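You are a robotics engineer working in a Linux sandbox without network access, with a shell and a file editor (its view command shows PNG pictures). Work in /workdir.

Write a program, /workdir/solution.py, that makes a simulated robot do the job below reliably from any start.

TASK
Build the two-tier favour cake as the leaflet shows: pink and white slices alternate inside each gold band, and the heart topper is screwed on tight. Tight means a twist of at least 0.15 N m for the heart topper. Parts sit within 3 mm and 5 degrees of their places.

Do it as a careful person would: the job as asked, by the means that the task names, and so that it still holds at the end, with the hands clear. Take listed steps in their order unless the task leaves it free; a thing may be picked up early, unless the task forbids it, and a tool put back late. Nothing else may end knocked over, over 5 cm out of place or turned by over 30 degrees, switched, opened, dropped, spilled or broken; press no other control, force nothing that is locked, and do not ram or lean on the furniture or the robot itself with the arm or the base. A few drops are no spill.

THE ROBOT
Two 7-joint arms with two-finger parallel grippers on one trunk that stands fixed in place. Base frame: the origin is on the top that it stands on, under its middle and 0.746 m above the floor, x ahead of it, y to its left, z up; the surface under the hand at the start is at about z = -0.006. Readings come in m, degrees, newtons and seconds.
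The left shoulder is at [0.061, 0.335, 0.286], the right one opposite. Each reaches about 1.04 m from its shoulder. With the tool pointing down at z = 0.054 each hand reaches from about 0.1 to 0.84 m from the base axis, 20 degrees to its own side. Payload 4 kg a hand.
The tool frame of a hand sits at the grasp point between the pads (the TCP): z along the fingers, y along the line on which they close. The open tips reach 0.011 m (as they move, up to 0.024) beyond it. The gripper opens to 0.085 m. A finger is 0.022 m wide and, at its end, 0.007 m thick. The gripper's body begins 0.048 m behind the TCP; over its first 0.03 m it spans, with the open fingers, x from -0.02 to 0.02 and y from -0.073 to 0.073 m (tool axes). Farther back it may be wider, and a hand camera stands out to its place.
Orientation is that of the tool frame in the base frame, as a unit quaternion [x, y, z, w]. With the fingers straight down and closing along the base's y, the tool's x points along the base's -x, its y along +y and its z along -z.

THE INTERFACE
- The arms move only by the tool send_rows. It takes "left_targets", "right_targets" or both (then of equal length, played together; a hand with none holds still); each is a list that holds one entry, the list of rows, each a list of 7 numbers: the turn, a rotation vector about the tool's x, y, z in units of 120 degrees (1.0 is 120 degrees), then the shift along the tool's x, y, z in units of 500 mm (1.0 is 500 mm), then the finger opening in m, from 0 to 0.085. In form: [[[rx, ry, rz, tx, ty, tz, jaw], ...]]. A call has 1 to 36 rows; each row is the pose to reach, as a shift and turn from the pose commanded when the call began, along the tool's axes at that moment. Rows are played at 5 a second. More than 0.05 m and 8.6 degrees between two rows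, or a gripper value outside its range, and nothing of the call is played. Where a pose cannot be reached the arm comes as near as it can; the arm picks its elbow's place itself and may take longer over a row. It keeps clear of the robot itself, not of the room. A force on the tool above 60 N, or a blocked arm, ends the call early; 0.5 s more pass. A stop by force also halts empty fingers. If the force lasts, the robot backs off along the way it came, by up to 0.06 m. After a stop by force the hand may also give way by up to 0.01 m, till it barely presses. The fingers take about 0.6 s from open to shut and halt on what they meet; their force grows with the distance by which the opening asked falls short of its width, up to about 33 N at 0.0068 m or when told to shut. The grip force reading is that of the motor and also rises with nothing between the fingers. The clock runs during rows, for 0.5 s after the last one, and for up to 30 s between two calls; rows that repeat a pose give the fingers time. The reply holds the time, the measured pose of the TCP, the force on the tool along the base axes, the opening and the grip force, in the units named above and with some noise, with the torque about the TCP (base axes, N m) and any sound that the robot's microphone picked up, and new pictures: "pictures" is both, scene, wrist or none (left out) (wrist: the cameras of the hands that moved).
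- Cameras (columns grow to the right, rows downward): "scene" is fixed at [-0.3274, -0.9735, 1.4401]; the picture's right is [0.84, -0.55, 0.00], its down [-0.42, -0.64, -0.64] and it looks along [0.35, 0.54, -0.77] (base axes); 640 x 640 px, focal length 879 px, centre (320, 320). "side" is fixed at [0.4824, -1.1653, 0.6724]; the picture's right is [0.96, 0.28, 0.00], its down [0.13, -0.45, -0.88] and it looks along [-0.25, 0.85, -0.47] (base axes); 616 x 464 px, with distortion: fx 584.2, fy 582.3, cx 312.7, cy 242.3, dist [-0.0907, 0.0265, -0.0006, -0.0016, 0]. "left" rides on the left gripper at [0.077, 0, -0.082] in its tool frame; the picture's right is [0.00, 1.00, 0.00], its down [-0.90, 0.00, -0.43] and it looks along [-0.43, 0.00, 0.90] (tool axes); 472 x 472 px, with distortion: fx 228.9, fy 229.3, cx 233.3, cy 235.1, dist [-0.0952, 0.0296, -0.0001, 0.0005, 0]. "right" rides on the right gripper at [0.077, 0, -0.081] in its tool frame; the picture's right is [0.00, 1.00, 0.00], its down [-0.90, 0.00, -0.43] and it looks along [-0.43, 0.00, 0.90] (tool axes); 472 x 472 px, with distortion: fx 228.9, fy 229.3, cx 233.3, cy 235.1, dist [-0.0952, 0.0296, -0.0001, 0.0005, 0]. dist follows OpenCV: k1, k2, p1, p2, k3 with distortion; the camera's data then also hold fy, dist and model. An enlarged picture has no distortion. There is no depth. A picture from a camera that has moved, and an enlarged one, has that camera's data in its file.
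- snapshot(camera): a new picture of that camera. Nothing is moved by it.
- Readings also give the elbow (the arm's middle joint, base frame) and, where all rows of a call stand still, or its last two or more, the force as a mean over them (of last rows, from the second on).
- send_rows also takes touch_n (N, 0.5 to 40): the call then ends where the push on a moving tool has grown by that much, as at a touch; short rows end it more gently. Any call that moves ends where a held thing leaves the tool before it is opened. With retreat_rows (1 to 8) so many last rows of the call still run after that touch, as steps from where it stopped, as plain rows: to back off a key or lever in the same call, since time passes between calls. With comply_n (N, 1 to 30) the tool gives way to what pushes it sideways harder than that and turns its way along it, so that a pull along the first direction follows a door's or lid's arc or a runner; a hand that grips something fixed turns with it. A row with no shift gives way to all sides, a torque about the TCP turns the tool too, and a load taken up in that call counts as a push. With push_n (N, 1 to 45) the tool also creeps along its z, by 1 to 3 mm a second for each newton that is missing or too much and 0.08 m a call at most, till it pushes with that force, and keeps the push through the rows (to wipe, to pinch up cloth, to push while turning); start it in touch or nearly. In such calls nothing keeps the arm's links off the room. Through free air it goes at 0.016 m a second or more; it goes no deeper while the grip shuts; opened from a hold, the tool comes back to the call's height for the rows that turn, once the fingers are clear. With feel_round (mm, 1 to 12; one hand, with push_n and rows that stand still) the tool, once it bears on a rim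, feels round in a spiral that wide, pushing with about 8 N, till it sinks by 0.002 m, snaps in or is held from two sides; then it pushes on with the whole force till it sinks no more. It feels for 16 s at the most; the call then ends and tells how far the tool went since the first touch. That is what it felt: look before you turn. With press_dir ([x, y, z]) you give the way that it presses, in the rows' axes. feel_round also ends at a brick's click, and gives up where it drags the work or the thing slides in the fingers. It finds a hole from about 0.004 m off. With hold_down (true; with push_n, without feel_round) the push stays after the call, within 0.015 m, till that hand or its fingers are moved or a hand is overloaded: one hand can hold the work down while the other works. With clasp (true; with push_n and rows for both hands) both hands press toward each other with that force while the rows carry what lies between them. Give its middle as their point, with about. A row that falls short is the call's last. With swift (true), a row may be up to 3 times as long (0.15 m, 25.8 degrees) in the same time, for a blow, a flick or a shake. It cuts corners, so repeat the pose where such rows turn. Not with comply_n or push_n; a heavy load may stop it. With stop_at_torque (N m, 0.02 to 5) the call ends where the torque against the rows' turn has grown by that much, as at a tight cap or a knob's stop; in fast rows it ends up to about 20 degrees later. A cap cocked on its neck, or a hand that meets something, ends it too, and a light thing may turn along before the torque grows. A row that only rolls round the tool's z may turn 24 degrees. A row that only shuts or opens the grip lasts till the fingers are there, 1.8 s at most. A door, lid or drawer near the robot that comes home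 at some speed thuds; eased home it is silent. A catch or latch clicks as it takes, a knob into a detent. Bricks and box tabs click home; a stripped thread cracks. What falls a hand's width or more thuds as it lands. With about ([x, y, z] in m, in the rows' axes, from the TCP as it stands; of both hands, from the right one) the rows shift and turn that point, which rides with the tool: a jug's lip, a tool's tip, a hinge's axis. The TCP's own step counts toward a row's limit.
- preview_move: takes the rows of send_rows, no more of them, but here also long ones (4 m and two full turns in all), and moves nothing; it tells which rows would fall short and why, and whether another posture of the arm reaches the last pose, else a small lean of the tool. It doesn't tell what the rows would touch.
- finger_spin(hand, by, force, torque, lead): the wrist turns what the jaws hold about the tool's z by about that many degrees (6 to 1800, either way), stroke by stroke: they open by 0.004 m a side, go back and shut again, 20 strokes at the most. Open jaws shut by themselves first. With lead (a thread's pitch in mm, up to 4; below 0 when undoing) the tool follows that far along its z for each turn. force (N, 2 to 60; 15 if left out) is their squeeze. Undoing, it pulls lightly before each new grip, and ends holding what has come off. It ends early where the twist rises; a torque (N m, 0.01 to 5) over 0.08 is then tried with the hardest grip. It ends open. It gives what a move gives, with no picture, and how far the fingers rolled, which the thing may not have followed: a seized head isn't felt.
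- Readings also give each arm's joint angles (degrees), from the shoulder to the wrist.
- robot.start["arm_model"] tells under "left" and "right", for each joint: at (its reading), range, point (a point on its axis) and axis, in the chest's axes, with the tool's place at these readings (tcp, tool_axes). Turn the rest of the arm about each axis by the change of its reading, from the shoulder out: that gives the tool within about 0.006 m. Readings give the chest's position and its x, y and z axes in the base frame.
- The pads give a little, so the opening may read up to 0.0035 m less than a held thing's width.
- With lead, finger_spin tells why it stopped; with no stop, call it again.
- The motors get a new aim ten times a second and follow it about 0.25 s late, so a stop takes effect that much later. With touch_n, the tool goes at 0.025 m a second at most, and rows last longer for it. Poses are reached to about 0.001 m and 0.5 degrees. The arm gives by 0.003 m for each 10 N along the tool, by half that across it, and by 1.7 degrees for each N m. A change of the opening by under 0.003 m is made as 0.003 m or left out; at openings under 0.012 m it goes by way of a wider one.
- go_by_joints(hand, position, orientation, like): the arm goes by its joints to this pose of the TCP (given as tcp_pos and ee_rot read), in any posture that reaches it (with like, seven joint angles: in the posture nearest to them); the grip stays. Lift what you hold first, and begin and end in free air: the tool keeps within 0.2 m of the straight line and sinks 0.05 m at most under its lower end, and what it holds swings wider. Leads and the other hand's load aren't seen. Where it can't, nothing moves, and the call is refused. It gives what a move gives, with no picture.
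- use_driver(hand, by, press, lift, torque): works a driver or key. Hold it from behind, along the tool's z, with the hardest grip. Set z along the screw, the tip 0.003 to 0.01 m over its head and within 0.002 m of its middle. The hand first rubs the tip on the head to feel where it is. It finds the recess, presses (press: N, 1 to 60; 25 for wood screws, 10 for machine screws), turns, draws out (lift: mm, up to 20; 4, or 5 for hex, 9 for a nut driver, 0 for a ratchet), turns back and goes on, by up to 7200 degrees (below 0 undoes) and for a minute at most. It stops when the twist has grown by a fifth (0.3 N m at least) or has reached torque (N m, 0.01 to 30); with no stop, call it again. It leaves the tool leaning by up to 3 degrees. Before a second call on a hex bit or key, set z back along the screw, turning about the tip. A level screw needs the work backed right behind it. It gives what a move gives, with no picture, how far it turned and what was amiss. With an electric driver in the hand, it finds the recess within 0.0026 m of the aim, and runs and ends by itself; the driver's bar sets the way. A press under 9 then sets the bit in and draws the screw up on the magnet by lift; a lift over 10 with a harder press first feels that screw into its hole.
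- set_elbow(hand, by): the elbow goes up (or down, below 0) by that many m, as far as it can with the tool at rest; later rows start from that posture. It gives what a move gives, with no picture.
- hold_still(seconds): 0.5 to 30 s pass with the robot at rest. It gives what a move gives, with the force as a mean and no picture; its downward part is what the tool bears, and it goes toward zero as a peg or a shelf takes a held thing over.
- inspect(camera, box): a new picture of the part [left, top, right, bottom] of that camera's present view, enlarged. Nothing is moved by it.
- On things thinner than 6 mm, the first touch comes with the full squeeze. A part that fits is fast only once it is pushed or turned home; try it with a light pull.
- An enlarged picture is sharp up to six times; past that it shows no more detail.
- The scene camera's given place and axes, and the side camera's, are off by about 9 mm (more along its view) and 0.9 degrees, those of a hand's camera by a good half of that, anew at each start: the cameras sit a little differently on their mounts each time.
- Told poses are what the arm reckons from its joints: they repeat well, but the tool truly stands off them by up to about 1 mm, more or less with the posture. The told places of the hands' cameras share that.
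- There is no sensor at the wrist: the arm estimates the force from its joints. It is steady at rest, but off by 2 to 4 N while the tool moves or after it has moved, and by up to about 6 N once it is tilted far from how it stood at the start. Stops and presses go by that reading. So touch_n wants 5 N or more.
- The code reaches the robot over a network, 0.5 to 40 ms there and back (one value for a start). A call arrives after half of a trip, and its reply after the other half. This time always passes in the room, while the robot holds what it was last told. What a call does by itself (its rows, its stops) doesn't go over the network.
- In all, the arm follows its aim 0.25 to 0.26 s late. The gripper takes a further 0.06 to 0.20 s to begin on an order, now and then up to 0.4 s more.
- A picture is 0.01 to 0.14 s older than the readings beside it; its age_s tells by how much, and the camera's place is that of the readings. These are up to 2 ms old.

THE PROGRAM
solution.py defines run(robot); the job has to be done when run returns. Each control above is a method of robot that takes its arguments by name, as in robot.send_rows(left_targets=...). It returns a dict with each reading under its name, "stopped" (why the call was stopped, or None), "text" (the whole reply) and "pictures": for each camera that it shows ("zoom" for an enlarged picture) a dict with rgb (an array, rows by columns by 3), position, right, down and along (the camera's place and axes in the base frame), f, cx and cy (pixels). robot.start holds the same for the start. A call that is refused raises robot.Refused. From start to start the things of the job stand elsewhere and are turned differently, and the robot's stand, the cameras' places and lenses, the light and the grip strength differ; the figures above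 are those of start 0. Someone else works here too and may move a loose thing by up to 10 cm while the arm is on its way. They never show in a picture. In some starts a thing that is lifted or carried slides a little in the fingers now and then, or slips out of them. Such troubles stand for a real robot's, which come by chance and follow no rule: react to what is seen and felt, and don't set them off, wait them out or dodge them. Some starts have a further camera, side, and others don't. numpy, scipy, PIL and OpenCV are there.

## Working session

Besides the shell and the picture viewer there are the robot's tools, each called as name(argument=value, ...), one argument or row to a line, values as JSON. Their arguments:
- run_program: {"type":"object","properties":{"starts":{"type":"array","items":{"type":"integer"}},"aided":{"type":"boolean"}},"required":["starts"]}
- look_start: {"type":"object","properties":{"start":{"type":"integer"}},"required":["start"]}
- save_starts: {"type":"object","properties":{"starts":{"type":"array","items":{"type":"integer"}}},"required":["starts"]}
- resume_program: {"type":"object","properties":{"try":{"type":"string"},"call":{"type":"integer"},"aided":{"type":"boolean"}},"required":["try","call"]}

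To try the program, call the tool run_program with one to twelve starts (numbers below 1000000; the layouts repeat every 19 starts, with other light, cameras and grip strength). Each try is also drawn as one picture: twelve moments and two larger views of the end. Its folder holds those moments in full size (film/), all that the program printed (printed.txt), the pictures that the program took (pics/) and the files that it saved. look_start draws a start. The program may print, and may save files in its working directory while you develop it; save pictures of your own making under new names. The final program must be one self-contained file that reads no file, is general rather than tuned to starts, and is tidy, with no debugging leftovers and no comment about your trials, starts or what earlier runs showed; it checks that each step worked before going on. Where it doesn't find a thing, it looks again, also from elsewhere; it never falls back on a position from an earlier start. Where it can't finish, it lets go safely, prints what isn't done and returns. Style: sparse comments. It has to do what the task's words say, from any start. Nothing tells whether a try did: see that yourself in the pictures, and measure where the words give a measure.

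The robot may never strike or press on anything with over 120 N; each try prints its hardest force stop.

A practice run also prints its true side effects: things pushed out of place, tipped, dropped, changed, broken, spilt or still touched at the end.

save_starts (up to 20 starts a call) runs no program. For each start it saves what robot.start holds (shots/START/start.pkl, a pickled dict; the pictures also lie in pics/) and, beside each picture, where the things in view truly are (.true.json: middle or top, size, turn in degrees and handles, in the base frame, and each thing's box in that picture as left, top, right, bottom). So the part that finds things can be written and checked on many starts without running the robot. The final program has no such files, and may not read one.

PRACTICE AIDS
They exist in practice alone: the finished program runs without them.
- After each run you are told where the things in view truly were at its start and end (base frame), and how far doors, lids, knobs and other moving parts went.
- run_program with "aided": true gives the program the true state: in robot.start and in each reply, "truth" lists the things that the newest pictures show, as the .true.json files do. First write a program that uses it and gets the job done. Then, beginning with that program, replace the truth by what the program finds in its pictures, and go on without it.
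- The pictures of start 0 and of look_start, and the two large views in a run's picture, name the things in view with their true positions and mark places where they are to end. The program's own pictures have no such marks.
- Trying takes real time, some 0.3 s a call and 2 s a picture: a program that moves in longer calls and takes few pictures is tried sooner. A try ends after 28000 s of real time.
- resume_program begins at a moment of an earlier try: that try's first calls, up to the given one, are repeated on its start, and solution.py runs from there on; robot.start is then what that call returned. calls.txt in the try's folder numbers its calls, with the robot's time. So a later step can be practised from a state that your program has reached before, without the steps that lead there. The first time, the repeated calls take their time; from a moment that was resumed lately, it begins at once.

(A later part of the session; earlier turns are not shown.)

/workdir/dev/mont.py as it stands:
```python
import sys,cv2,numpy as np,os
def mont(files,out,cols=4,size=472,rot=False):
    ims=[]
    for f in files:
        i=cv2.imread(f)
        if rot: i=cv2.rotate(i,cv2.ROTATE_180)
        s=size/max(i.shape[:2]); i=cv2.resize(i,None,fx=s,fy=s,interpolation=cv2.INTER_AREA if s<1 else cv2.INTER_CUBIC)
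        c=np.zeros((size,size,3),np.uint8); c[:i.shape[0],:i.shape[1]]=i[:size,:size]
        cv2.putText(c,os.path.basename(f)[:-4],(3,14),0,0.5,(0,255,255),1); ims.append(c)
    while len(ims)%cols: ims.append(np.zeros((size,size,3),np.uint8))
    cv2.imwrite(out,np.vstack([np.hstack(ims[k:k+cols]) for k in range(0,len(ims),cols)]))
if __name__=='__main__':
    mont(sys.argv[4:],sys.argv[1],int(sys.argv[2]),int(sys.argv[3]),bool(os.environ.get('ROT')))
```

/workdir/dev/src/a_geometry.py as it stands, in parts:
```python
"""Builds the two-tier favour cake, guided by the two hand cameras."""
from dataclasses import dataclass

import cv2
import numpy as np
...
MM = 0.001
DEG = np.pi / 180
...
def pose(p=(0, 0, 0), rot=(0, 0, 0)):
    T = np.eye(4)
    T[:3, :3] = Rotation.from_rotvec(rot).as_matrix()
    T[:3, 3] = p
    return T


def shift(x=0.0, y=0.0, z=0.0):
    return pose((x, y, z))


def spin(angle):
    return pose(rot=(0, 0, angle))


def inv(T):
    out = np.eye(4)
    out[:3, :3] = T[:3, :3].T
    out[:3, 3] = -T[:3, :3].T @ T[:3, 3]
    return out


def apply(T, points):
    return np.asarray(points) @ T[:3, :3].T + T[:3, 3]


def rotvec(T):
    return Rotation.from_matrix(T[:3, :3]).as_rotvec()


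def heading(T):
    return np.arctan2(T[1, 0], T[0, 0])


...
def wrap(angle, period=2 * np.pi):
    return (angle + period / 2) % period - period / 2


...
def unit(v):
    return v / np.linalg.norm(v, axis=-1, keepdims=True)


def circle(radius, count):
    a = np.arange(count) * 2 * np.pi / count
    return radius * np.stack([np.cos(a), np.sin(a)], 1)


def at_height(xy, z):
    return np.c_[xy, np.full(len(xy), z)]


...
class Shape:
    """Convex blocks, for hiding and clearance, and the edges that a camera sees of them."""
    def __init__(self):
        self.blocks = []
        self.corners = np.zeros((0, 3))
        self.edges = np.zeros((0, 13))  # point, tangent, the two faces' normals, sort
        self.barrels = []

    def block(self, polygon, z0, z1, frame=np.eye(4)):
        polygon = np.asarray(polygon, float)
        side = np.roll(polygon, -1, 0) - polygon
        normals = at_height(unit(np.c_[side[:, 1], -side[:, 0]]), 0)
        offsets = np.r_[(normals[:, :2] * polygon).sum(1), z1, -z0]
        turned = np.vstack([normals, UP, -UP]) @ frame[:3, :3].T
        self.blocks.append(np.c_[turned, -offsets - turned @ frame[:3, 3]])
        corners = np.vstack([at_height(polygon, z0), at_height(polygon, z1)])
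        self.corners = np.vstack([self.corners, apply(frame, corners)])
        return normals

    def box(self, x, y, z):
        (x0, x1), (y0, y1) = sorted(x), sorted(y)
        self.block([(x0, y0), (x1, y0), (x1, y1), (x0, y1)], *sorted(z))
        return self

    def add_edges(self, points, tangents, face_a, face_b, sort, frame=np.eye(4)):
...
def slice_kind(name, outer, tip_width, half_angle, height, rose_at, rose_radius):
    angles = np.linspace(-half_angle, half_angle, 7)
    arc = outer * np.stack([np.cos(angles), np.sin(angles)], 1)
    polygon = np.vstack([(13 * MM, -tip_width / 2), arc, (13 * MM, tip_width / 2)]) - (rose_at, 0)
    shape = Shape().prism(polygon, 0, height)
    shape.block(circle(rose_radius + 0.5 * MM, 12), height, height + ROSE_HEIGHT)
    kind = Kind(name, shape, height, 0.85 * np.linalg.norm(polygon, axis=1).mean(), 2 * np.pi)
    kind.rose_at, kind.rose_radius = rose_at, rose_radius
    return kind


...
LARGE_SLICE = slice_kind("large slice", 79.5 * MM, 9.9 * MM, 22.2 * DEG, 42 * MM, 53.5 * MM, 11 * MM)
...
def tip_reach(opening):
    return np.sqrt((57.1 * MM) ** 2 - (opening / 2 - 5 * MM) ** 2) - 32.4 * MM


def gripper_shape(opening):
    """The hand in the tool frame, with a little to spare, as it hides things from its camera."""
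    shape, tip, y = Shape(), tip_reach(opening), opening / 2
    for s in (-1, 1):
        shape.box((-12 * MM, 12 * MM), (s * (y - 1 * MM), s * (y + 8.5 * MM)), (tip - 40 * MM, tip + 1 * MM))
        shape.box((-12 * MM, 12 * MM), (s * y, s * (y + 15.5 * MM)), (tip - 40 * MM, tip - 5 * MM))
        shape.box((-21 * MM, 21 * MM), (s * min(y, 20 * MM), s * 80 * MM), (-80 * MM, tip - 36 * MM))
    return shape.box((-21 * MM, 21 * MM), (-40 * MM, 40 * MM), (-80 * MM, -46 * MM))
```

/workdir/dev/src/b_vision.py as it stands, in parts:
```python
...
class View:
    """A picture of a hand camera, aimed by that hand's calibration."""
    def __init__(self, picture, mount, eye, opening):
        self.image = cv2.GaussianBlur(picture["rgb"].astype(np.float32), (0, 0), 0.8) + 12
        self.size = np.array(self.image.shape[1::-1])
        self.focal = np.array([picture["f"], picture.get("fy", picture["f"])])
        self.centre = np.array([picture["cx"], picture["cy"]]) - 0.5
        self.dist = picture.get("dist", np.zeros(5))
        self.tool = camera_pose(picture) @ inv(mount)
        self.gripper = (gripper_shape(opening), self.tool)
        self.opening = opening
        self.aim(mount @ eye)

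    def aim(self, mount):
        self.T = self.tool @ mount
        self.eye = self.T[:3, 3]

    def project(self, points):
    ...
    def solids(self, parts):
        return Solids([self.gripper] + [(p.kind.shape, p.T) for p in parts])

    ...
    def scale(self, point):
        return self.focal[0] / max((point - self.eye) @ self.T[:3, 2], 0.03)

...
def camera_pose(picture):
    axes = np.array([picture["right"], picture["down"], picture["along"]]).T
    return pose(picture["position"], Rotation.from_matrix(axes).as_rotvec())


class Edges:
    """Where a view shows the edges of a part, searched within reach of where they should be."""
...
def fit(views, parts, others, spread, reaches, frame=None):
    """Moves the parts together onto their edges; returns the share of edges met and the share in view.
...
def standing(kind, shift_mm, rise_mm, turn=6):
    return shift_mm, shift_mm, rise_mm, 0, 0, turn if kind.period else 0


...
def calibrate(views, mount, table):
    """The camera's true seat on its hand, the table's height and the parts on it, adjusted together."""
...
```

View /workdir/dev/v.png

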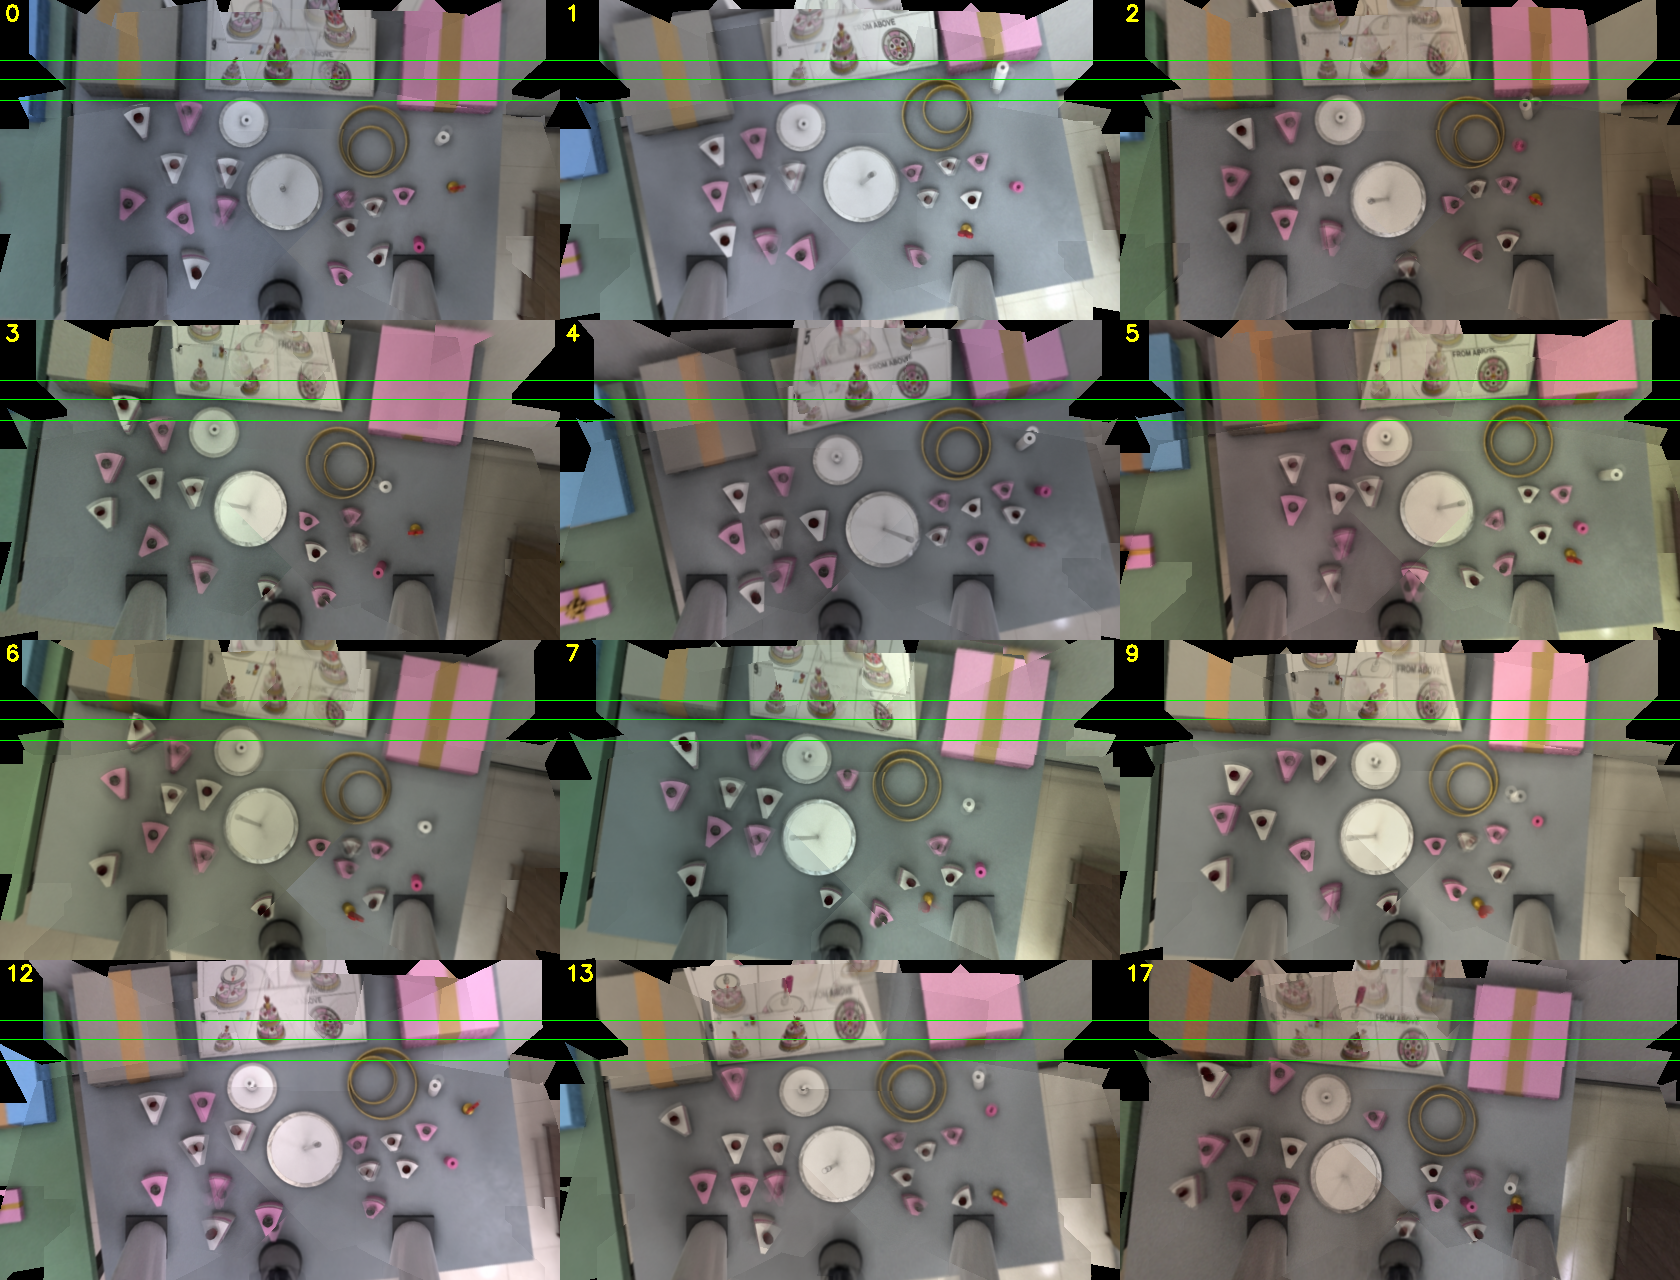

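```bash
cd /workdir && df -h . | tail -1; du -sh runs; ls runs/006_start0 runs/006_start0/pics | head -20; head -5 runs/006_start0/calls.txt; cat runs/006_start0/pics/$(ls runs/006_start0/pics | grep json | head -1) | head -c 600; python - <<'E'
import pickle,numpy as np
from scipy.spatial.transform import Rotation as R
np.set_printoptions(precision=0,suppress=True,linewidth=200)
for f in ('runs/007_start0/log.pkl',):
    for e in pickle.load(open('/workdir/'+f,'rb')):
        h=e['hand']; r=e['read']; M=R.from_quat(r[h+'_ee_rot']).as_matrix(); p=r[h+'_tcp_pos']; s=1 if h=='left' else -1
        print(h,round(np.degrees(np.arctan2(M[1,0],M[0,0])-np.arctan2(p[1]-s*.33,p[0]-.06))),np.array(r[h+'_joint angles']))
E
```

```text
/dev/vda        252G  2.0G   80G   3% /
335M	runs
runs/006_start0:
calls.txt
film
film.png
log.pkl
pics
printed.txt
solution.py

runs/006_start0/pics:
000_left.json
000_left.png
000_right.json
000_right.png
000_scene.json
000_scene.png
000_side.json
000_side.png
006_left.json
006_left.png
1 2.9 s send_rows
2 3.6 s send_rows
3 5.5 s send_rows
4 6.7 s send_rows
5 6.7 s snapshot
{"position": [0.4592, 0.0872, 0.3386], "right": [-0.0002, 1.0, 0.003], "down": [0.9024, -0.0011, 0.4309], "along": [0.4309, 0.0029, -0.9024], "f": 228.9, "cx": 233.3, "cy": 235.1, "fy": 229.3, "dist": [-0.0952, 0.0296, -0.0001, 0.0005, 0], "model": "radial", "age_s": 0.121}left -97 [-14.  -5.  -6. 122.  -1.  62.  98.]
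left -149 [  1.  20. -22.  98.   2.  72. 147.]
left -87 [ 59.  15.   9. 102.   3.  64.  83.]
left -87 [ 59.  15.   9. 102.   3.  64.  83.]
left 56 [ 74.   8.  24. 108.  -8.  69. -46.]
left 18 [ 58. -14.  41. 125.  10.  66. -32.]
left 112 [  64.   11.   24.  107.    9.   72. -124.]
right 106 [-95.  -9. -67. 120. -10.  63. 122.]
right 155 [-35.  36. -74.  99.  28.  80. 124.]
right 91 [ 12.  17. -46. 106.  19.  64.  70.]
right 91 [ 12.  17. -46. 106.  19.  64.  70.]
right -52 [ 21.   5. -28. 111.  -2.  68. -49.]
right -7 [ -2.  -9.   1. 124.   0.  65.  -7.]
right -106 [  20.    8.  -21.  110.   17.   72. -128.]
```

```bash
cd /workdir/dev && python - <<'E'
s=open('src/a_geometry.py').read()
a=s.index('def gripper_shape')
s=s[:a]+'''def hand_shape(opening, spare=0.0, wrist=True):
    """The hand in the tool frame; without the wrist, just what its own camera sees of it."""
    shape, tip, y = Shape(), tip_reach(opening) / MM, opening / MM / 2
    boxes = [((-20, 20), (-40, 40), (-80, -48))]
    for s in (-1, 1):
        boxes += [((-11, 11), (s * y, s * (y + 7.2)), (tip - 40, tip)),
                  ((-11, 11), (s * y, s * (y + 14.5)), (tip - 40, tip - 6.5)),
                  ((-14, 14), (s * min(y, 20), s * (y + 30)), (tip - 52, tip - 35)),
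                  ((-20, 20), (s * min(y, 20), s * min(y + 53, 76)), (-80, tip - 50))]
    if wrist:
        boxes += [((-55, 97), (-28, 28), (-115, -82)), ((-40, 40), (-42, 42), (-115, -80)),
                  ((-55, 85), (-56, 56), (-330, -115))]
    for box in boxes:
        shape.box(*(np.sort(box) * MM + (-spare, spare)))
    return shape
'''
s=s.replace('''        self.corners = np.zeros((0, 3))
''','''        self.cloud = np.zeros((0, 3))
''').replace('''        corners = np.vstack([at_height(polygon, z0), at_height(polygon, z1)])
        self.corners = np.vstack([self.corners, apply(frame, corners)])
''','''        levels = np.linspace(z0, z1, 2 + int((z1 - z0) / (12 * MM)))
        outline = np.vstack([polygon, (polygon + side / 2)[np.linalg.norm(side, axis=1) > 15 * MM]])
        self.cloud = np.vstack([self.cloud] + [apply(frame, at_height(outline, z)) for z in levels])
''').replace('''        (x0, x1), (y0, y1) = sorted(x), sorted(y)
        self.block([(x0, y0), (x1, y0), (x1, y1), (x0, y1)], *sorted(z))
        return self
''','''        self.block([(x[0], y[0]), (x[1], y[0]), (x[1], y[1]), (x[0], y[1])], *z)
        return self
''').replace("shape.block(circle(rose_radius + 0.5 * MM, 12)","shape.block(circle(rose_radius + 0.2 * MM, 12)")
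s=s.replace("from dataclasses import dataclass\n","from dataclasses import dataclass\nfrom functools import cache\n").replace("def hand_shape(opening,","@cache\ndef hand_shape(opening,")
open('src/a_geometry.py','w').write(s)
s=open('src/b_vision.py').read()
s=s.replace("(gripper_shape(opening), self.tool)\n        self.opening = opening\n","(hand_shape(round(opening, 3), 1.3 * MM, wrist=False), self.tool)\n")
open('src/b_vision.py','w').write(s)
E
cat > src/c_arm.py <<'E'


# ---------------------------------------------------------------- arms

OPEN = 85 * MM


class Trouble(Exception):
    """A step that did not work."""


def tool_pose(point, facing, tilt=0.0):
    """Fingers down and the camera side toward facing; a tilt leans the wrist away from that side."""
    return shift(*point) @ spin(facing - np.pi) @ pose(rot=(0, np.pi + tilt, 0))


def raised(T, by):
    return shift(z=by) @ T


def between(A, B, step, turn=8 * DEG):
    """Poses on the straight way from A to B, without A."""
    D = inv(A) @ B
    count = int(max(np.linalg.norm(D[:3, 3]) / step, np.linalg.norm(rotvec(D)) / turn)) + 1
    return [A @ pose(D[:3, 3] * k / count, rotvec(D) * k / count) for k in range(1, count + 1)]


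class Arm:
    def __init__(self, robot, name):
        self.robot, self.name, self.side = robot, name, 1 if name == "left" else -1
        start, model = robot.start, robot.start["arm_model"][name]
        self.shoulder = np.add(model["point"][1], start["chest position"])
        self.note(start)
        self.lens = start["pictures"][name]
        tool = pose(self.T[:3, 3], Rotation.from_matrix(np.transpose(model["tool_axes"])).as_rotvec())
        self.mount = inv(tool) @ camera_pose(self.lens)
        self.eye, self.table, self.opening = np.eye(4), -6 * MM, OPEN
        self.rest = tool_pose((0.33, 0.6 * self.side, 0.3), 0)

    def note(self, reply):
        self.reply = reply
        self.T = pose(self.reading("tcp_pos"), Rotation.from_quat(self.reading("ee_rot")).as_rotvec())
        self.width = self.reading("grip_width")

    def reading(self, name):
        return np.array(self.reply[f"{self.name}_{name}"])

    def polar(self, T):
        """Distance and bearing of a tool pose from the shoulder, and the wrist's twist there."""
        x, y = T[:2, 3] - self.shoulder[:2]
        bearing = np.arctan2(y, x)
        near = -self.side * self.reading("joint angles")[6] * DEG if T is self.T else 0.0
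        return np.array([np.hypot(x, y), bearing, near + wrap(heading(T) - bearing - near)])

    def route(self, A, B, height):
        """Up from A, round the shoulder at that height without winding the wrist past its end, and down to B."""
        a, b = self.polar(A), self.polar(B)
        upright = [shift(z=-T[2, 3]) @ spin(-heading(T)) @ shift(*-T[:2, 3]) @ T for T in (A, B)]
        tilt = rotvec(inv(upright[0]) @ upright[1])
        z0, z1 = max(A[2, 3], height), max(B[2, 3], height)
        count = 2 + int(np.abs(b - a) @ (12, 6, 1.6))
        path = []
        for k in np.linspace(0, 1, count):
            radius, bearing, twist = a + k * (b - a)
            x, y = self.shoulder[:2] + radius * np.array([np.cos(bearing), np.sin(bearing)])
            path.append(shift(x, y, z0 + k * (z1 - z0)) @ spin(bearing + twist) @ upright[0] @ pose(rot=k * tilt))
        return path + [B]

    def rows(self, start, path):
        rows, last = [], np.zeros(3)
        for D in (inv(start) @ T for T in path):
            turn = rotvec(D)
            last = min(turn, turn - 2 * np.pi * unit(turn + 1e-12), key=lambda t: np.linalg.norm(t - last))
            rows.append([float(v) for v in (*last / (120 * DEG), *D[:3, 3] / 0.5, self.opening)])
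        return {f"{self.name}_targets": [rows]}

    def reaches(self, path):
        return "fall short" not in self.robot.preview_move(**self.rows(self.T, path))["text"]

    def play(self, path, step=0.04, turn=8 * DEG, settle=1, **options):
        """Follows the path; returns why it was stopped on the way, if it was."""
        start, poses = self.T, []
        for A, B in zip([start] + path, path):
            poses += between(A, B, step, turn)
        poses += poses[-1:] * settle
        while poses:
            count = min(36, 1 + max(i for i, T in enumerate(poses[:36]) if i == 0 or all(
                np.linalg.norm(rotvec(inv(start) @ S)) < 150 * DEG for S in poses[:i + 1])))
            self.note(self.robot.send_rows(**self.rows(start, poses[:count]), **options))
            if self.reply["stopped"]:
                return self.reply["stopped"]
            start, poses = poses[count - 1], poses[count:]
        return None

    def move(self, *path, **options):
        stop = self.play(list(path), **options)
        if stop or np.linalg.norm(self.T[:3, 3] - path[-1][:3, 3]) > 6 * MM:
            raise Trouble(f"the {self.name} hand did not get there ({stop or 'out of reach'})")

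    def settle(self, goal, within=0.25 * MM, tries=3):
        """Works off what the joints' friction leaves of a move."""
        for _ in range(tries):
            if np.linalg.norm(self.T[:3, 3] - goal[:3, 3]) > within:
                self.move(goal)

    def set_jaws(self, opening):
        self.opening = float(np.clip(opening, 0, OPEN))
        self.play([self.T], settle=1)

    def view(self):
        return View(self.robot.snapshot(camera=self.name)["pictures"][self.name], self.mount, self.eye, self.width)

    def zoom(self, *parts, margin=8 * MM):
        """An enlarged view that holds these parts."""
        wide = View(self.lens, self.mount, self.eye, self.width)
        wide.tool = self.T
        wide.aim(self.mount @ self.eye)
        points = np.vstack([apply(p.T, p.kind.shape.cloud) for p in parts])
        uv = np.clip(wide.project(points), 0, wide.size)
        half = min(max(np.ptp(uv, axis=0).max() / 2 + margin * wide.scale(points.mean(0)), 40), wide.size.min() / 2)
        middle = np.clip((uv.min(0) + uv.max(0)) / 2, half, wide.size - half)
        reply = self.robot.inspect(camera=self.name, box=[int(v) for v in (*middle - half, *middle + half)])
        return View(reply["pictures"]["zoom"], self.mount, self.eye, self.width)
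E
cat > build.py <<'E'
import glob,sys
s=''.join(open(f).read() for f in sorted(glob.glob('/workdir/dev/src/*.py')))
for t in sys.argv[1:]: s+='\n\n'+open('/workdir/dev/'+t).read()
compile(s,'solution.py','exec'); open('/workdir/solution.py','w').write(s); print(len(s.split('\n')),'lines')
E
cat > dbg.py <<'E'
import pickle as _pk, os as _os
np.set_printoptions(precision=1,suppress=True,linewidth=200)
_LOG=open('log.txt','w'); _N=[0,0]
def say(*a): print(f'[{_N[0]}]',*a,file=_LOG,flush=True)
def pp(T): return f'{T[:3,3]*1e3} {rotvec(T)/DEG}'
def draw(view,parts,others=(),scale=1.5):
    im=view.image-12; im=np.clip(im[...,::-1]*min(1.6,240/np.percentile(im,99)),0,255).astype(np.uint8); im=cv2.resize(im,None,fx=scale,fy=scale,interpolation=cv2.INTER_CUBIC)
    so=view.solids(list(parts)+list(others))
    for p in parts:
        e=Edges(view,p,so,0.001)
        if not len(e.local): continue
        for q,h in zip((view.project(apply(p.T,e.local))+0.5)*scale-0.5,e.hit): cv2.circle(im,tuple(np.round(q).astype(int)),1,(0,255,0) if h else (0,0,255),-1)
    return im
def show(view,parts,tag,others=()):
    _os.makedirs('dbg',exist_ok=True); im=draw(view,parts,others); cv2.putText(im,f'{_N[0]} {tag}',(5,20),0,.6,(0,255,255),2); _N[1]+=1
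    cv2.imwrite(f'dbg/{_N[1]:03d}_{_N[0]:03d}.jpg',im)
class Spy:
    def __init__(s,r): s.r=r; s.start=r.start; s.Refused=r.Refused
    def __getattr__(s,k):
        def call(**kw):
            _N[0]+=1; rep=getattr(s.r,k)(**kw)
            if k=='preview_move' and 'short' in rep['text']: say('preview',rep['text'][:300].replace('\n',' '))
            if rep.get('stopped'): say('STOP',rep['stopped'])
            for l in rep['text'].split('\n'):
                if any(w in l for w in('sound','heard','out of reach','microphone')) and k!='preview_move': say('TEXT',l[:200])
            return rep
        return call
E
cat > x1.py <<'E'
SURVEY=(((0.30,0.36,0.25),-90,0),((0.40,0.20,0.24),-170,10),((0.32,0.04,0.24),-135,-5),((0.24,0.06,0.26),0,-5),((0.28,0.30,0.26),10,0),((0.33,0.16,0.26),80,15))
def run(robot):
    r=Spy(robot); L,R=Arm(r,'left'),Arm(r,'right')
    R.move(*R.route(R.T,R.rest,0)); V=[]
    for (x,y,z),f,t in SURVEY:
        L.move(*L.route(L.T,tool_pose((x,y,z),f*DEG,t*DEG),0),settle=2); V.append(L.view())
    L.eye,L.table,P,q=calibrate(V,L.mount,L.table); say(pp(L.eye),L.table,q)
    S=sorted([p for p in P if p.kind is LARGE_SLICE],key=lambda p:np.linalg.norm(p.T[:2,3]-(.33,.15)))
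    for p,(dx,dz,tilt,sq) in zip(S,((0,3,0,.018),(4,5,-10,.018),(0,8,0,0),(3,3,0,.020))):
        def G():
            return p.T@tool_pose((dx*MM,0,.042+dz*MM+11*MM*abs(np.sin(tilt*DEG))),0,tilt*DEG)@shift(z=-tip_reach(.022))
        L.opening=.036
        L.move(*L.route(L.T,raised(G(),.07),L.table+.2),settle=2)
        o=[k for k in P if k is not p]
        for h in (.07,.018):
            g=raised(G(),h)
            if h<.05: L.move(g,settle=2)
            say('off',(L.T[:3,3]-g[:3,3])*1e3)
            v=L.zoom(p); m=fit([v],[p],o,standing(p.kind,3,1),(3,2,1.5,1,1)); say(p,pp(p.T),m); show(v,[p],'look',o)
        g=G(); L.move(g,step=.006); say('off',(L.T[:3,3]-g[:3,3])*1e3)
        for k in range(3): L.settle(g,tries=1); say('off',(L.T[:3,3]-g[:3,3])*1e3)
        for w in (.027,.024,.021,sq):
            L.set_jaws(w); say('jaw',w,L.width,L.reading('gripper_force'),L.reading('wrist_force'))
        T0=inv(L.T)@p.T; home=p.T.copy()
        def inhand(tag):
            p.T=L.T@T0; v=L.zoom(p); p.T=v.tool@T0; m=fit([v],[p],o,(2,1,2,2,6,4),(4,3,2,1.5,1,1),v.tool); say(tag,pp(inv(v.tool)@p.T@inv(T0)),m,L.width,L.reading('wrist_force')); show(v,[p],tag,o); return inv(v.tool)@p.T
        inhand('shut')
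        L.move(raised(g,.09),step=.02,settle=2); inhand('lifted')
        up=L.T; L.move(up@spin(60*DEG),shift(0,-.1,.08)@up,up,settle=2); H=inhand('carried')
        g=home@inv(H); L.move(raised(g,.006),settle=2); L.settle(raised(g,.006)); L.move(g,step=.002); say('off',(L.T[:3,3]-g[:3,3])*1e3,L.reading('wrist_force'))
        L.set_jaws(.027); say(L.width); L.move(raised(g,.07),step=.02,settle=2)
        p.T=home.copy(); v=L.zoom(p); m=fit([v],[p],o,standing(p.kind,3,1),(3,2,1.5,1,1)); say('after',pp(inv(home)@p.T),m); show(v,[p],'after',o)
E
python build.py dbg.py x1.py; python -c "
import pickle;print(list(pickle.load(open('/workdir/shots/0/start.pkl','rb'))))"
```

```text
796 lines
['stopped', 'text', 'time_s', 'left_tcp_pos', 'left_ee_rot', 'left_wrist_force', 'left_ft_torque', 'left_grip_width', 'left_gripper_force', 'left_joint angles', 'left_elbow', 'right_tcp_pos', 'right_ee_rot', 'right_wrist_force', 'right_ft_torque', 'right_grip_width', 'right_gripper_force', 'right_joint angles', 'right_elbow', 'chest position', 'chest axes', 'pictures', 'arm_model']
```

run_program(
  starts=[0],
)

```text
start 0: the program crashed; ended at 12 s after 4 calls; force stops 0; side effects: none; picture: runs/009_start0/film.png
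truly, at the start (base frame, m): cake board middle [0.271, -0.012, 0.07], turned -93.0 degrees; long white pillar middle [0.398, -0.397, 0.027], turned -64.0 degrees; large gold band middle [0.394, -0.233, 0.004], turned -93.0 degrees; silver tier plate middle [0.444, 0.09, 0.005], turned -93.0 degrees; short pink pillar middle [0.15, -0.344, 0.012], turned -72.0 degrees; small gold band middle [0.374, -0.227, 0.003], turned -83.0 degrees; large pink cake slice middle [0.229, 0.135, 0.023], turned -99.0 degrees; large white cake slice middle [0.096, 0.223, 0.023], turned -97.0 degrees; large pink cake slice middle [0.213, 0.246, 0.023], turned -58.0 degrees; large white cake slice middle [0.321, 0.133, 0.023], turned -96.0 degrees; large pink cake slice middle [0.245, 0.369, 0.023], turned -114.0 degrees; large white cake slice middle [0.327, 0.267, 0.023], turned -90.0 degrees; large pink cake slice middle [0.446, 0.227, 0.023], turned -95.0 degrees; large white cake slice middle [0.433, 0.345, 0.023], turned -74.0 degrees; small pink cake slice middle [0.078, -0.138, 0.018], turned -102.0 degrees; small white cake slice middle [0.189, -0.156, 0.018], turned -77.0 degrees
truly, at the end (base frame, m): cake board middle [0.271, -0.012, 0.07], turned -93.0 degrees; long white pillar middle [0.398, -0.397, 0.027], turned -64.0 degrees; large gold band middle [0.394, -0.233, 0.004], turned -93.0 degrees; silver tier plate middle [0.444, 0.09, 0.005], turned -93.0 degrees; short pink pillar middle [0.15, -0.344, 0.012], turned -72.0 degrees; small gold band middle [0.374, -0.227, 0.003], turned -83.0 degrees; large pink cake slice middle [0.229, 0.135, 0.023], turned -99.0 degrees; large white cake slice middle [0.096, 0.223, 0.023], turned -97.0 degrees; large pink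 cake slice middle [0.213, 0.246, 0.023], turned -58.0 degrees; large white cake slice middle [0.321, 0.133, 0.023], turned -96.0 degrees; large pink cake slice middle [0.245, 0.369, 0.023], turned -114.0 degrees; large white cake slice middle [0.327, 0.267, 0.023], turned -90.0 degrees; large pink cake slice middle [0.446, 0.227, 0.023], turned -95.0 degrees; large white cake slice middle [0.433, 0.345, 0.023], turned -74.0 degrees; small pink cake slice middle [0.078, -0.138, 0.018], turned -102.0 degrees; small white cake slice middle [0.189, -0.156, 0.018], turned -77.0 degrees
Traceback (most recent call last):
  File "solution.py", line 769, in run
    L.move(*L.route(L.T,tool_pose((x,y,z),f*DEG,t*DEG),0),settle=2); V.append(L.view())
                                                                              ~~~~~~^^
  File "solution.py", line 720, in view
    return View(self.robot.snapshot(camera=self.name)["pictures"][self.name], self.mount, self.eye, self.width)
  File "solution.py", line 300, in __init__
    self.gripper = (hand_shape(round(opening, 3), 1.3 * MM, wrist=False), self.tool)
                               ~~~~~^^^^^^^^^^^^
TypeError: type numpy.ndarray doesn't define __round__ method
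```

```bash
cd /workdir/dev && sed -i 's/self.width = self.reading("grip_width")/self.width = float(self.reading("grip_width"))/' src/c_arm.py && python build.py dbg.py x1.py
```

```text
796 lines
```

run_program(
  starts=[0],
)

```text
start 0: the program ran to its end; ended at 147 s after 111 calls; force stops 0; side effects: none; picture: runs/010_start0/film.png
truly, at the start (base frame, m): cake board middle [0.271, -0.012, 0.07], turned -93.0 degrees; long white pillar middle [0.398, -0.397, 0.027], turned -64.0 degrees; large gold band middle [0.394, -0.233, 0.004], turned -93.0 degrees; silver tier plate middle [0.444, 0.09, 0.005], turned -93.0 degrees; short pink pillar middle [0.15, -0.344, 0.012], turned -72.0 degrees; small gold band middle [0.374, -0.227, 0.003], turned -83.0 degrees; large pink cake slice middle [0.229, 0.135, 0.023], turned -99.0 degrees; large white cake slice middle [0.096, 0.223, 0.023], turned -97.0 degrees; large pink cake slice middle [0.213, 0.246, 0.023], turned -58.0 degrees; large white cake slice middle [0.321, 0.133, 0.023], turned -96.0 degrees; large pink cake slice middle [0.245, 0.369, 0.023], turned -114.0 degrees; large white cake slice middle [0.327, 0.267, 0.023], turned -90.0 degrees; large pink cake slice middle [0.446, 0.227, 0.023], turned -95.0 degrees; large white cake slice middle [0.433, 0.345, 0.023], turned -74.0 degrees; small pink cake slice middle [0.078, -0.138, 0.018], turned -102.0 degrees; small white cake slice middle [0.189, -0.156, 0.018], turned -77.0 degrees
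truly, at the end (base frame, m): cake board middle [0.271, -0.012, 0.07], turned -93.0 degrees; long white pillar middle [0.398, -0.397, 0.027], turned -64.0 degrees; large gold band middle [0.394, -0.233, 0.004], turned -93.0 degrees; silver tier plate middle [0.444, 0.09, 0.005], turned -93.0 degrees; short pink pillar middle [0.15, -0.344, 0.012], turned -72.0 degrees; small gold band middle [0.374, -0.227, 0.003], turned -83.0 degrees; large pink cake slice middle [0.23, 0.135, 0.023], turned -99.0 degrees; large white cake slice middle [0.096, 0.223, 0.023], turned -97.0 degrees; large pink cake slice middle [0.213, 0.246, 0.023], turned -58.0 degrees; large white cake slice middle [0.322, 0.133, 0.023], turned -96.0 degrees; large pink cake slice middle [0.245, 0.369, 0.023], turned -114.0 degrees; large white cake slice middle [0.328, 0.268, 0.023], turned -90.0 degrees; large pink cake slice middle [0.446, 0.227, 0.023], turned -95.0 degrees; large white cake slice middle [0.433, 0.345, 0.023], turned -74.0 degrees; small pink cake slice middle [0.078, -0.138, 0.018], turned -102.0 degrees; small white cake slice middle [0.189, -0.156, 0.018], turned -77.0 degrees
```

```bash
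cd /workdir/runs/010_start0 && cat log.txt; ls . dbg | head -40; cd /workdir && python dev/mont.py dev/v.png 4 470 $(ls runs/010_start0/dbg/*.jpg | head -12)
```

```text
[14] [-0.4  1.1  4.6] [0.4 0.1 0.5] -0.005931509866688984 0.9830380701093102
[15] off [ 0.1  0.5 -0.1]
[16] white large slice [327.4 133.1  -5.6] [ 0.  -0.  -6.1] (np.float64(0.9528301886792453), np.float64(1.0))
[17] off [-0.3 -0.4  0.6]
[18] white large slice [327.3 132.8  -5.6] [ 0.   0.  -6.1] (np.float64(0.9230769230769231), np.float64(0.9811320754716981))
[19] off [-0.1  0.2 -0.2]
[20] off [ 0.6 -0.2 -0.1]
[21] off [-0.2  0.1 -0.2]
[22] off [-0.3  0.4 -0.4]
[23] jaw 0.027 0.0276 0.0 [ 0.9 -0.6 -1.2]
[24] jaw 0.024 0.0245 0.0 [ 0.9 -0.6 -1.2]
[25] jaw 0.021 0.0216 0.0 [ 0.9 -0.6 -1.2]
[26] jaw 0.018 0.0187 0.3 [ 0.9 -0.7 -1. ]
[27] shut [-0.7 -0.4  0.3] [-0.1  0.1 -0.1] (np.float64(0.9027777777777778), np.float64(0.6792452830188679)) 0.0187 [ 0.9 -0.7 -1. ]
[29] lifted [-0.8 -0.3  0.3] [-0.   1.  -0.1] (np.float64(0.875), np.float64(0.6792452830188679)) 0.0187 [ 0.5 -0.3  1.3]
[31] carried [-1.  -0.3  0.3] [-0.1  1.4 -0. ] (np.float64(0.8611111111111112), np.float64(0.6792452830188679)) 0.0187 [-0.1 -0.7  1.3]
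[33] off [ 0.8 -0.2  0.4] [ 2.  -0.1 -0.6]
[34] 0.0264
[36] after [ 1.2  0.3 -0.2] [0.  0.  0.2] (np.float64(0.9622641509433962), np.float64(1.0))
[37] off [ 0.2 -0.4  0.3]
[38] pink large slice [236.2 134.6  -5.8] [ 0.   0.  -9.1] (np.float64(0.9622641509433962), np.float64(1.0))
[39] off [-0.3  0.7 -0.5]
[40] pink large slice [236.1 134.4  -5.7] [ 0.   0.  -9.1] (np.float64(0.9622641509433962), np.float64(1.0))
[41] off [0.6 0.2 0.4]
[42] off [-0.4 -0.3 -0.2]
[43] off [-0.4 -0.2 -0.2]
[44] off [ 0.2  0.5 -0.5]
[45] jaw 0.027 0.0269 0.1 [ 0.7 -0.6 -1. ]
[46] jaw 0.024 0.0235 0.0 [ 0.8 -0.5 -1. ]
[47] jaw 0.021 0.0209 0.1 [ 0.7 -0.5 -0.9]
[48] jaw 0.018 0.0185 2.1 [ 0.7 -0.5 -0.8]
[49] shut [ 0.  -0.7  0.4] [-0.1 -0.3 -0.2] (np.float64(0.8591549295774648), np.float64(0.6698113207547169)) 0.0185 [ 0.7 -0.5 -0.8]
[51] lifted [-0.2 -0.6  0.4] [-0.  -0.2 -0.2] (np.float64(0.9295774647887324), np.float64(0.6698113207547169)) 0.0185 [-0.6  0.   1.3]
[53] carried [-0.2 -0.6  0.5] [-0.  -0.2 -0.2] (np.float64(0.9295774647887324), np.float64(0.6698113207547169)) 0.0185 [1.  0.5 1.2]
[58] off [ 0.  -0.   0.7] [-0.6 -0.4 -0.1]
[59] 0.0271
[61] after [ 1.   0.6 -0.4] [0.  0.  0.3] (np.float64(0.9622641509433962), np.float64(1.0))
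[62] off [-0.5  0.4 -1.1]
[63] white large slice [333.3 267.6  -5.9] [ 0.  -0.   0.3] (np.float64(0.9622641509433962), np.float64(1.0))
[64] off [-0.3  0.3  0.1]
[65] white large slice [333.2 267.7  -5.6] [0.  0.  0.4] (np.float64(0.9528301886792453), np.float64(1.0))
[66] off [ 0.3 -0.8 -0.4]
[67] off [0.7 0.1 0.9]
[68] off [-0.5 -0.2 -0.5]
[69] off [0.2 0.8 0.9]
[70] jaw 0.027 0.0271 0.0 [ 0.3  1.7 -0.6]
[71] jaw 0.024 0.0245 0.1 [ 0.3  1.6 -0.6]
[72] jaw 0.021 0.0211 0.1 [ 0.3  0.2 -0.6]
[73] jaw 0 0.0187 32.5 [ 0.2  0.3 -0.6]
[74] shut [-0.1 -0.9 -0. ] [-0.3 -0.1 -0.5] (np.float64(0.881578947368421), np.float64(0.7169811320754716)) 0.0187 [ 0.2  0.3 -0.6]
[76] lifted [-0.5 -0.9  0.1] [-0.3  0.2 -0.5] (np.float64(0.868421052631579), np.float64(0.7169811320754716)) 0.0187 [-0.2 -1.1  0.8]
[78] carried [-0.5 -0.9  0.1] [-0.3  0.2 -0.5] (np.float64(0.8157894736842105), np.float64(0.7169811320754716)) 0.0187 [-0.1  0.3  1.5]
[83] off [ 0.2 -0.1 -0.2] [-0.7 -0.2 -0.8]
[84] 0.0271
[86] after [ 1.1  0.7 -0.3] [0. 0. 0.] (np.float64(0.9622641509433962), np.float64(1.0))
[87] off [ 0.3  0.3 -0.1]
[88] pink large slice [452.2 226.7  -5.9] [ 0.   0.  -4.4] (np.float64(0.9716981132075472), np.float64(1.0))
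[89] off [-0.5  0.6 -0.2]
[90] pink large slice [452.  226.8  -5.7] [ 0.   0.  -4.5] (np.float64(0.9801980198019802), np.float64(0.9528301886792453))
[91] off [-0.2 -0.3  0.1]
[92] off [-0.1 -0.3  0.4]
[93] off [ 0.8  0.3 -0.2]
[94] off [-0.2 -0.6 -0.2]
[95] jaw 0.027 0.0271 0.0 [-0.2 -1.5 -1. ]
[96] jaw 0.024 0.024 0.0 [-0.2 -1.5 -1. ]
[97] jaw 0.021 0.0211 0.1 [-0.2 -1.5 -1.1]
[98] jaw 0.02 0.0211 0.1 [-0.2 -1.5 -1. ]
[99] shut [ 0.1  0.3 -0.3] [ 0.1 -0.3 -0. ] (np.float64(0.8082191780821918), np.float64(0.6886792452830188)) 0.0211 [-0.2 -1.5 -1. ]
[101] lifted [ 1.3 -0.3 -0.4] [-0.4 -2.2  0.1] (np.float64(0.0958904109589041), np.float64(0.6886792452830188)) 0.0211 [ 0.1 -0.1 -0.7]
[103] carried [ 3.8 -0.2 -3.1] [ 0.8 -3.1 -1.3] (np.float64(0.09859154929577464), np.float64(0.6698113207547169)) 0.0211 [ 0.  -0.1  1.3]
[108] off [ 0.2 -0.4  0.3] [ 0.5 -0.3  2.9]
[109] 0.0271
[111] after [ 0.1  0.3 -0.2] [ 0.  0. -0.] (np.float64(0.9716981132075472), np.float64(1.0))
.:
calls.txt
dbg
film
film.png
log.txt
pics
printed.txt
solution.py

dbg:
001_016.jpg
002_018.jpg
003_027.jpg
004_029.jpg
005_031.jpg
006_036.jpg
007_038.jpg
008_040.jpg
009_049.jpg
010_051.jpg
011_053.jpg
012_061.jpg
013_063.jpg
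014_065.jpg
015_074.jpg
016_076.jpg
017_078.jpg
018_086.jpg
019_088.jpg
020_090.jpg
021_099.jpg
022_101.jpg
023_103.jpg
024_111.jpg
```

View /workdir/dev/v.png

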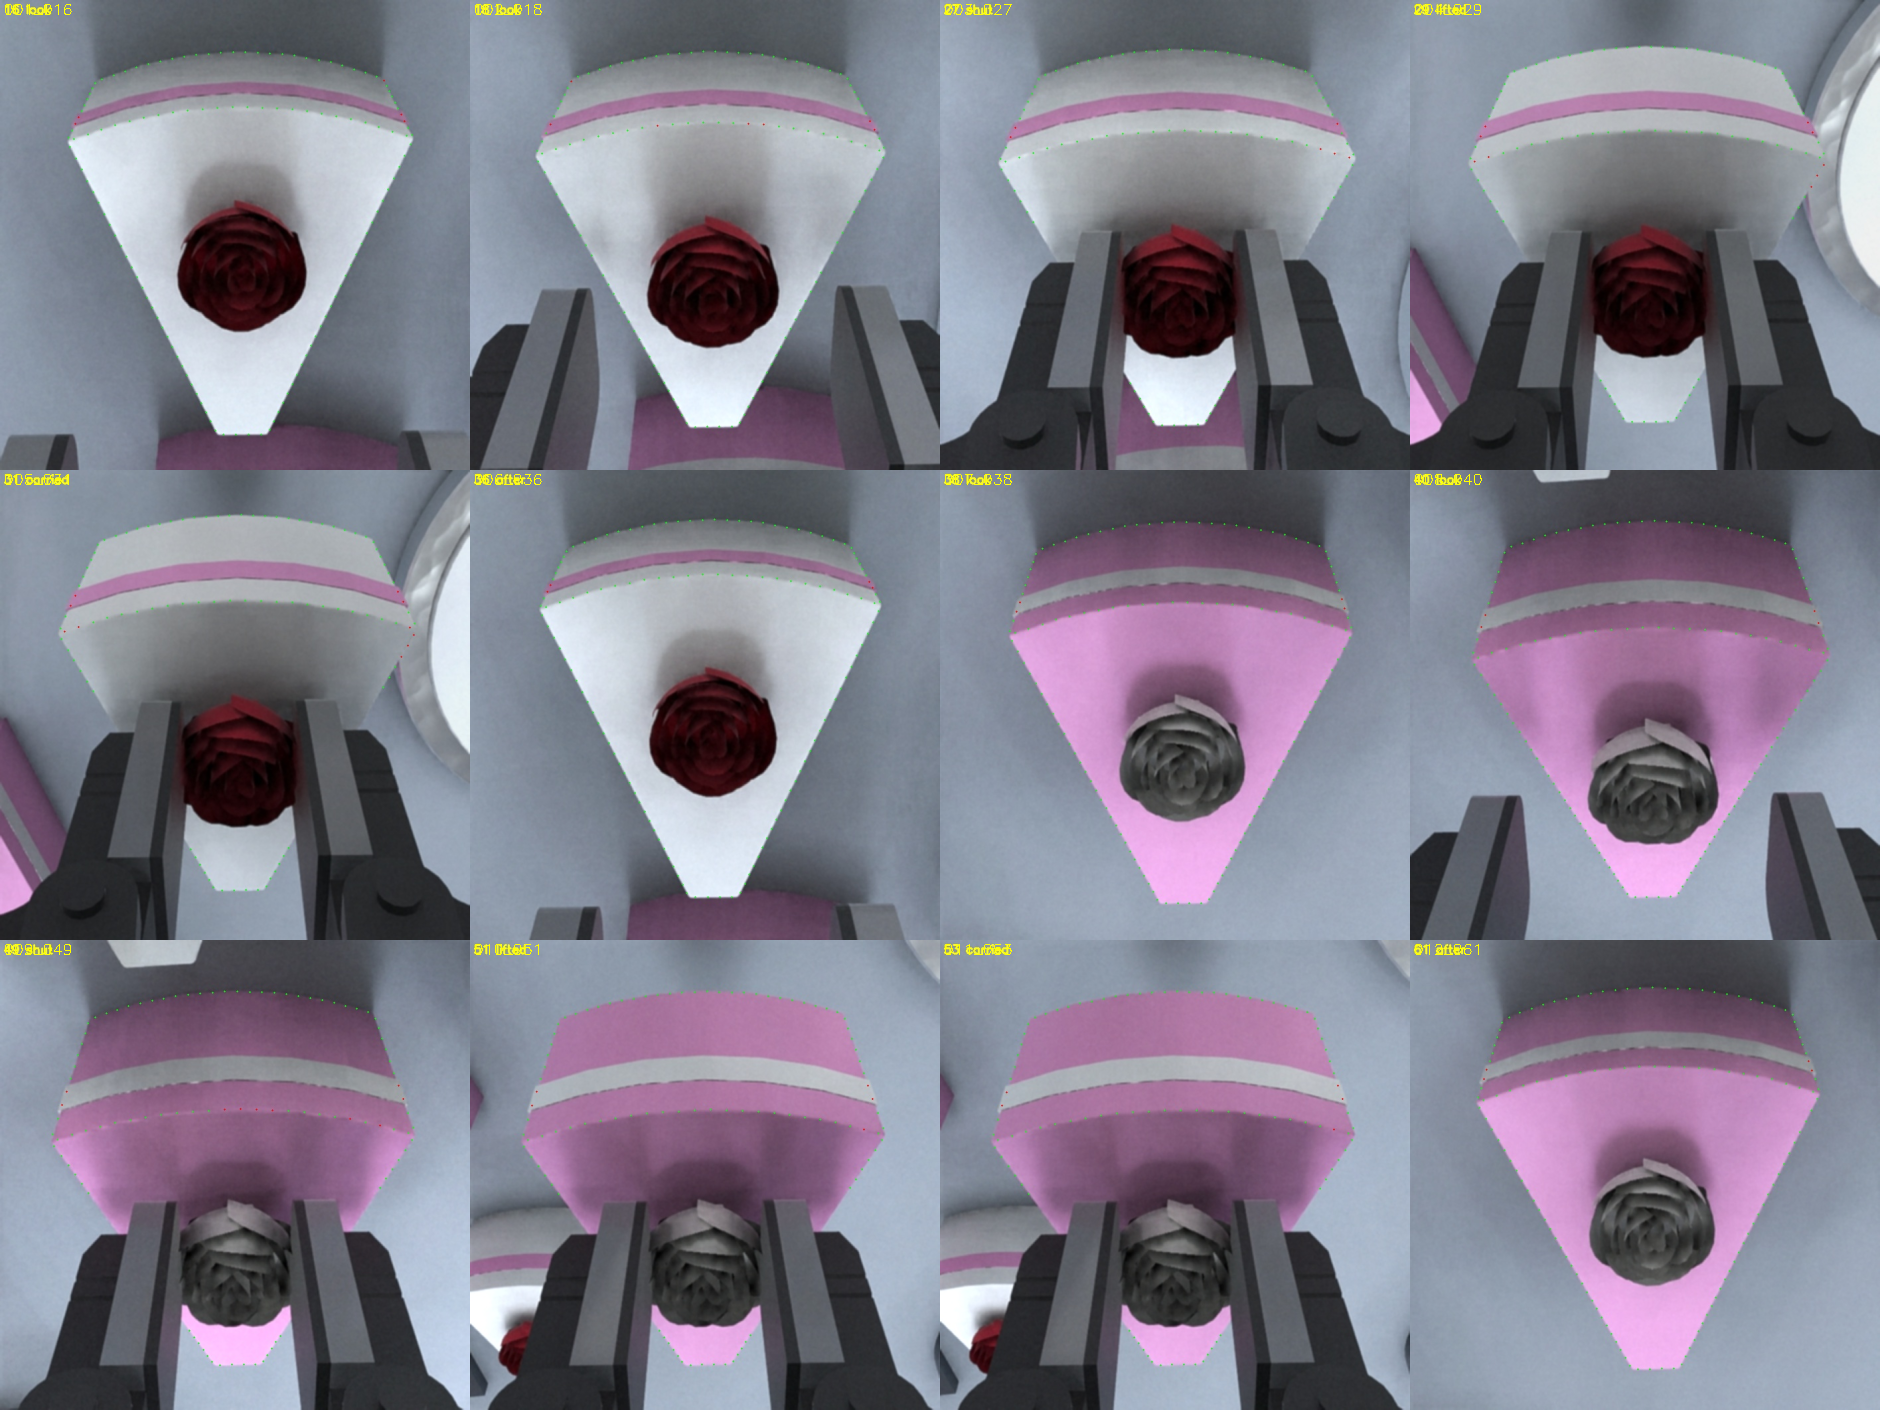

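```bash
cd /workdir/dev
cat > x2.py <<'E'
def run(robot):
    r=Spy(robot); L,R=Arm(r,'left'),Arm(r,'right')
    R.move(*R.route(R.T,R.rest,0))
    C=[tool_pose((.27,.1,.25),0)]
    L.move(*L.route(L.T,C[0],0))
    def go(d,n=1,hold=0,tag='',jaw=None,**kw):
        A=C[0]; B=shift(*np.array(d)*MM)@A
        if jaw is not None: L.opening=jaw
        P=[shift(*np.array(d)*MM*k/n)@A for k in range(1,n+1)]+[B]*hold
        L.note(r.send_rows(**L.rows(A,P),**kw)); C[0]=B
        say(tag,d,'err',(L.T[:3,3]-B[:3,3])*1e3,np.round(rotvec(L.T@inv(B))/DEG*10),L.reading('time_s') if 0 else L.reply['time_s'])
    for k in range(3): go((0,0,0),tag='A')
    go((0,0,0),hold=10); go((0,0,0),jaw=.03); go((0,0,0),jaw=.02)
    go((0,0,-20),4,tag='down')
    for k in range(2): go((0,0,0))
    for d in((.4,0,0),(-.4,0,0),(0,.4,0),(0,-.4,0)):
        for k in range(5): go(d,tag='B')
    for k in range(6): go((0,0,-2),tag='C')
    go((0,0,20),4); go((0,0,-20),4); go((0,0,20),4); go((0,0,-20),10); go((0,0,20),4); go((0,0,-20),4,hold=5); go((0,0,20),4)
    go((0,0,-20),4,touch_n=6,tag='touch'); go((0,0,0)); go((0,0,-3),3,touch_n=6,tag='touch')
    for d in((10,0,0),(-10,0,0),(0,10,0),(0,-10,0)): go(d,2); go((0,0,-5),3)
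E
python build.py dbg.py x2.py
```

```text
785 lines
```

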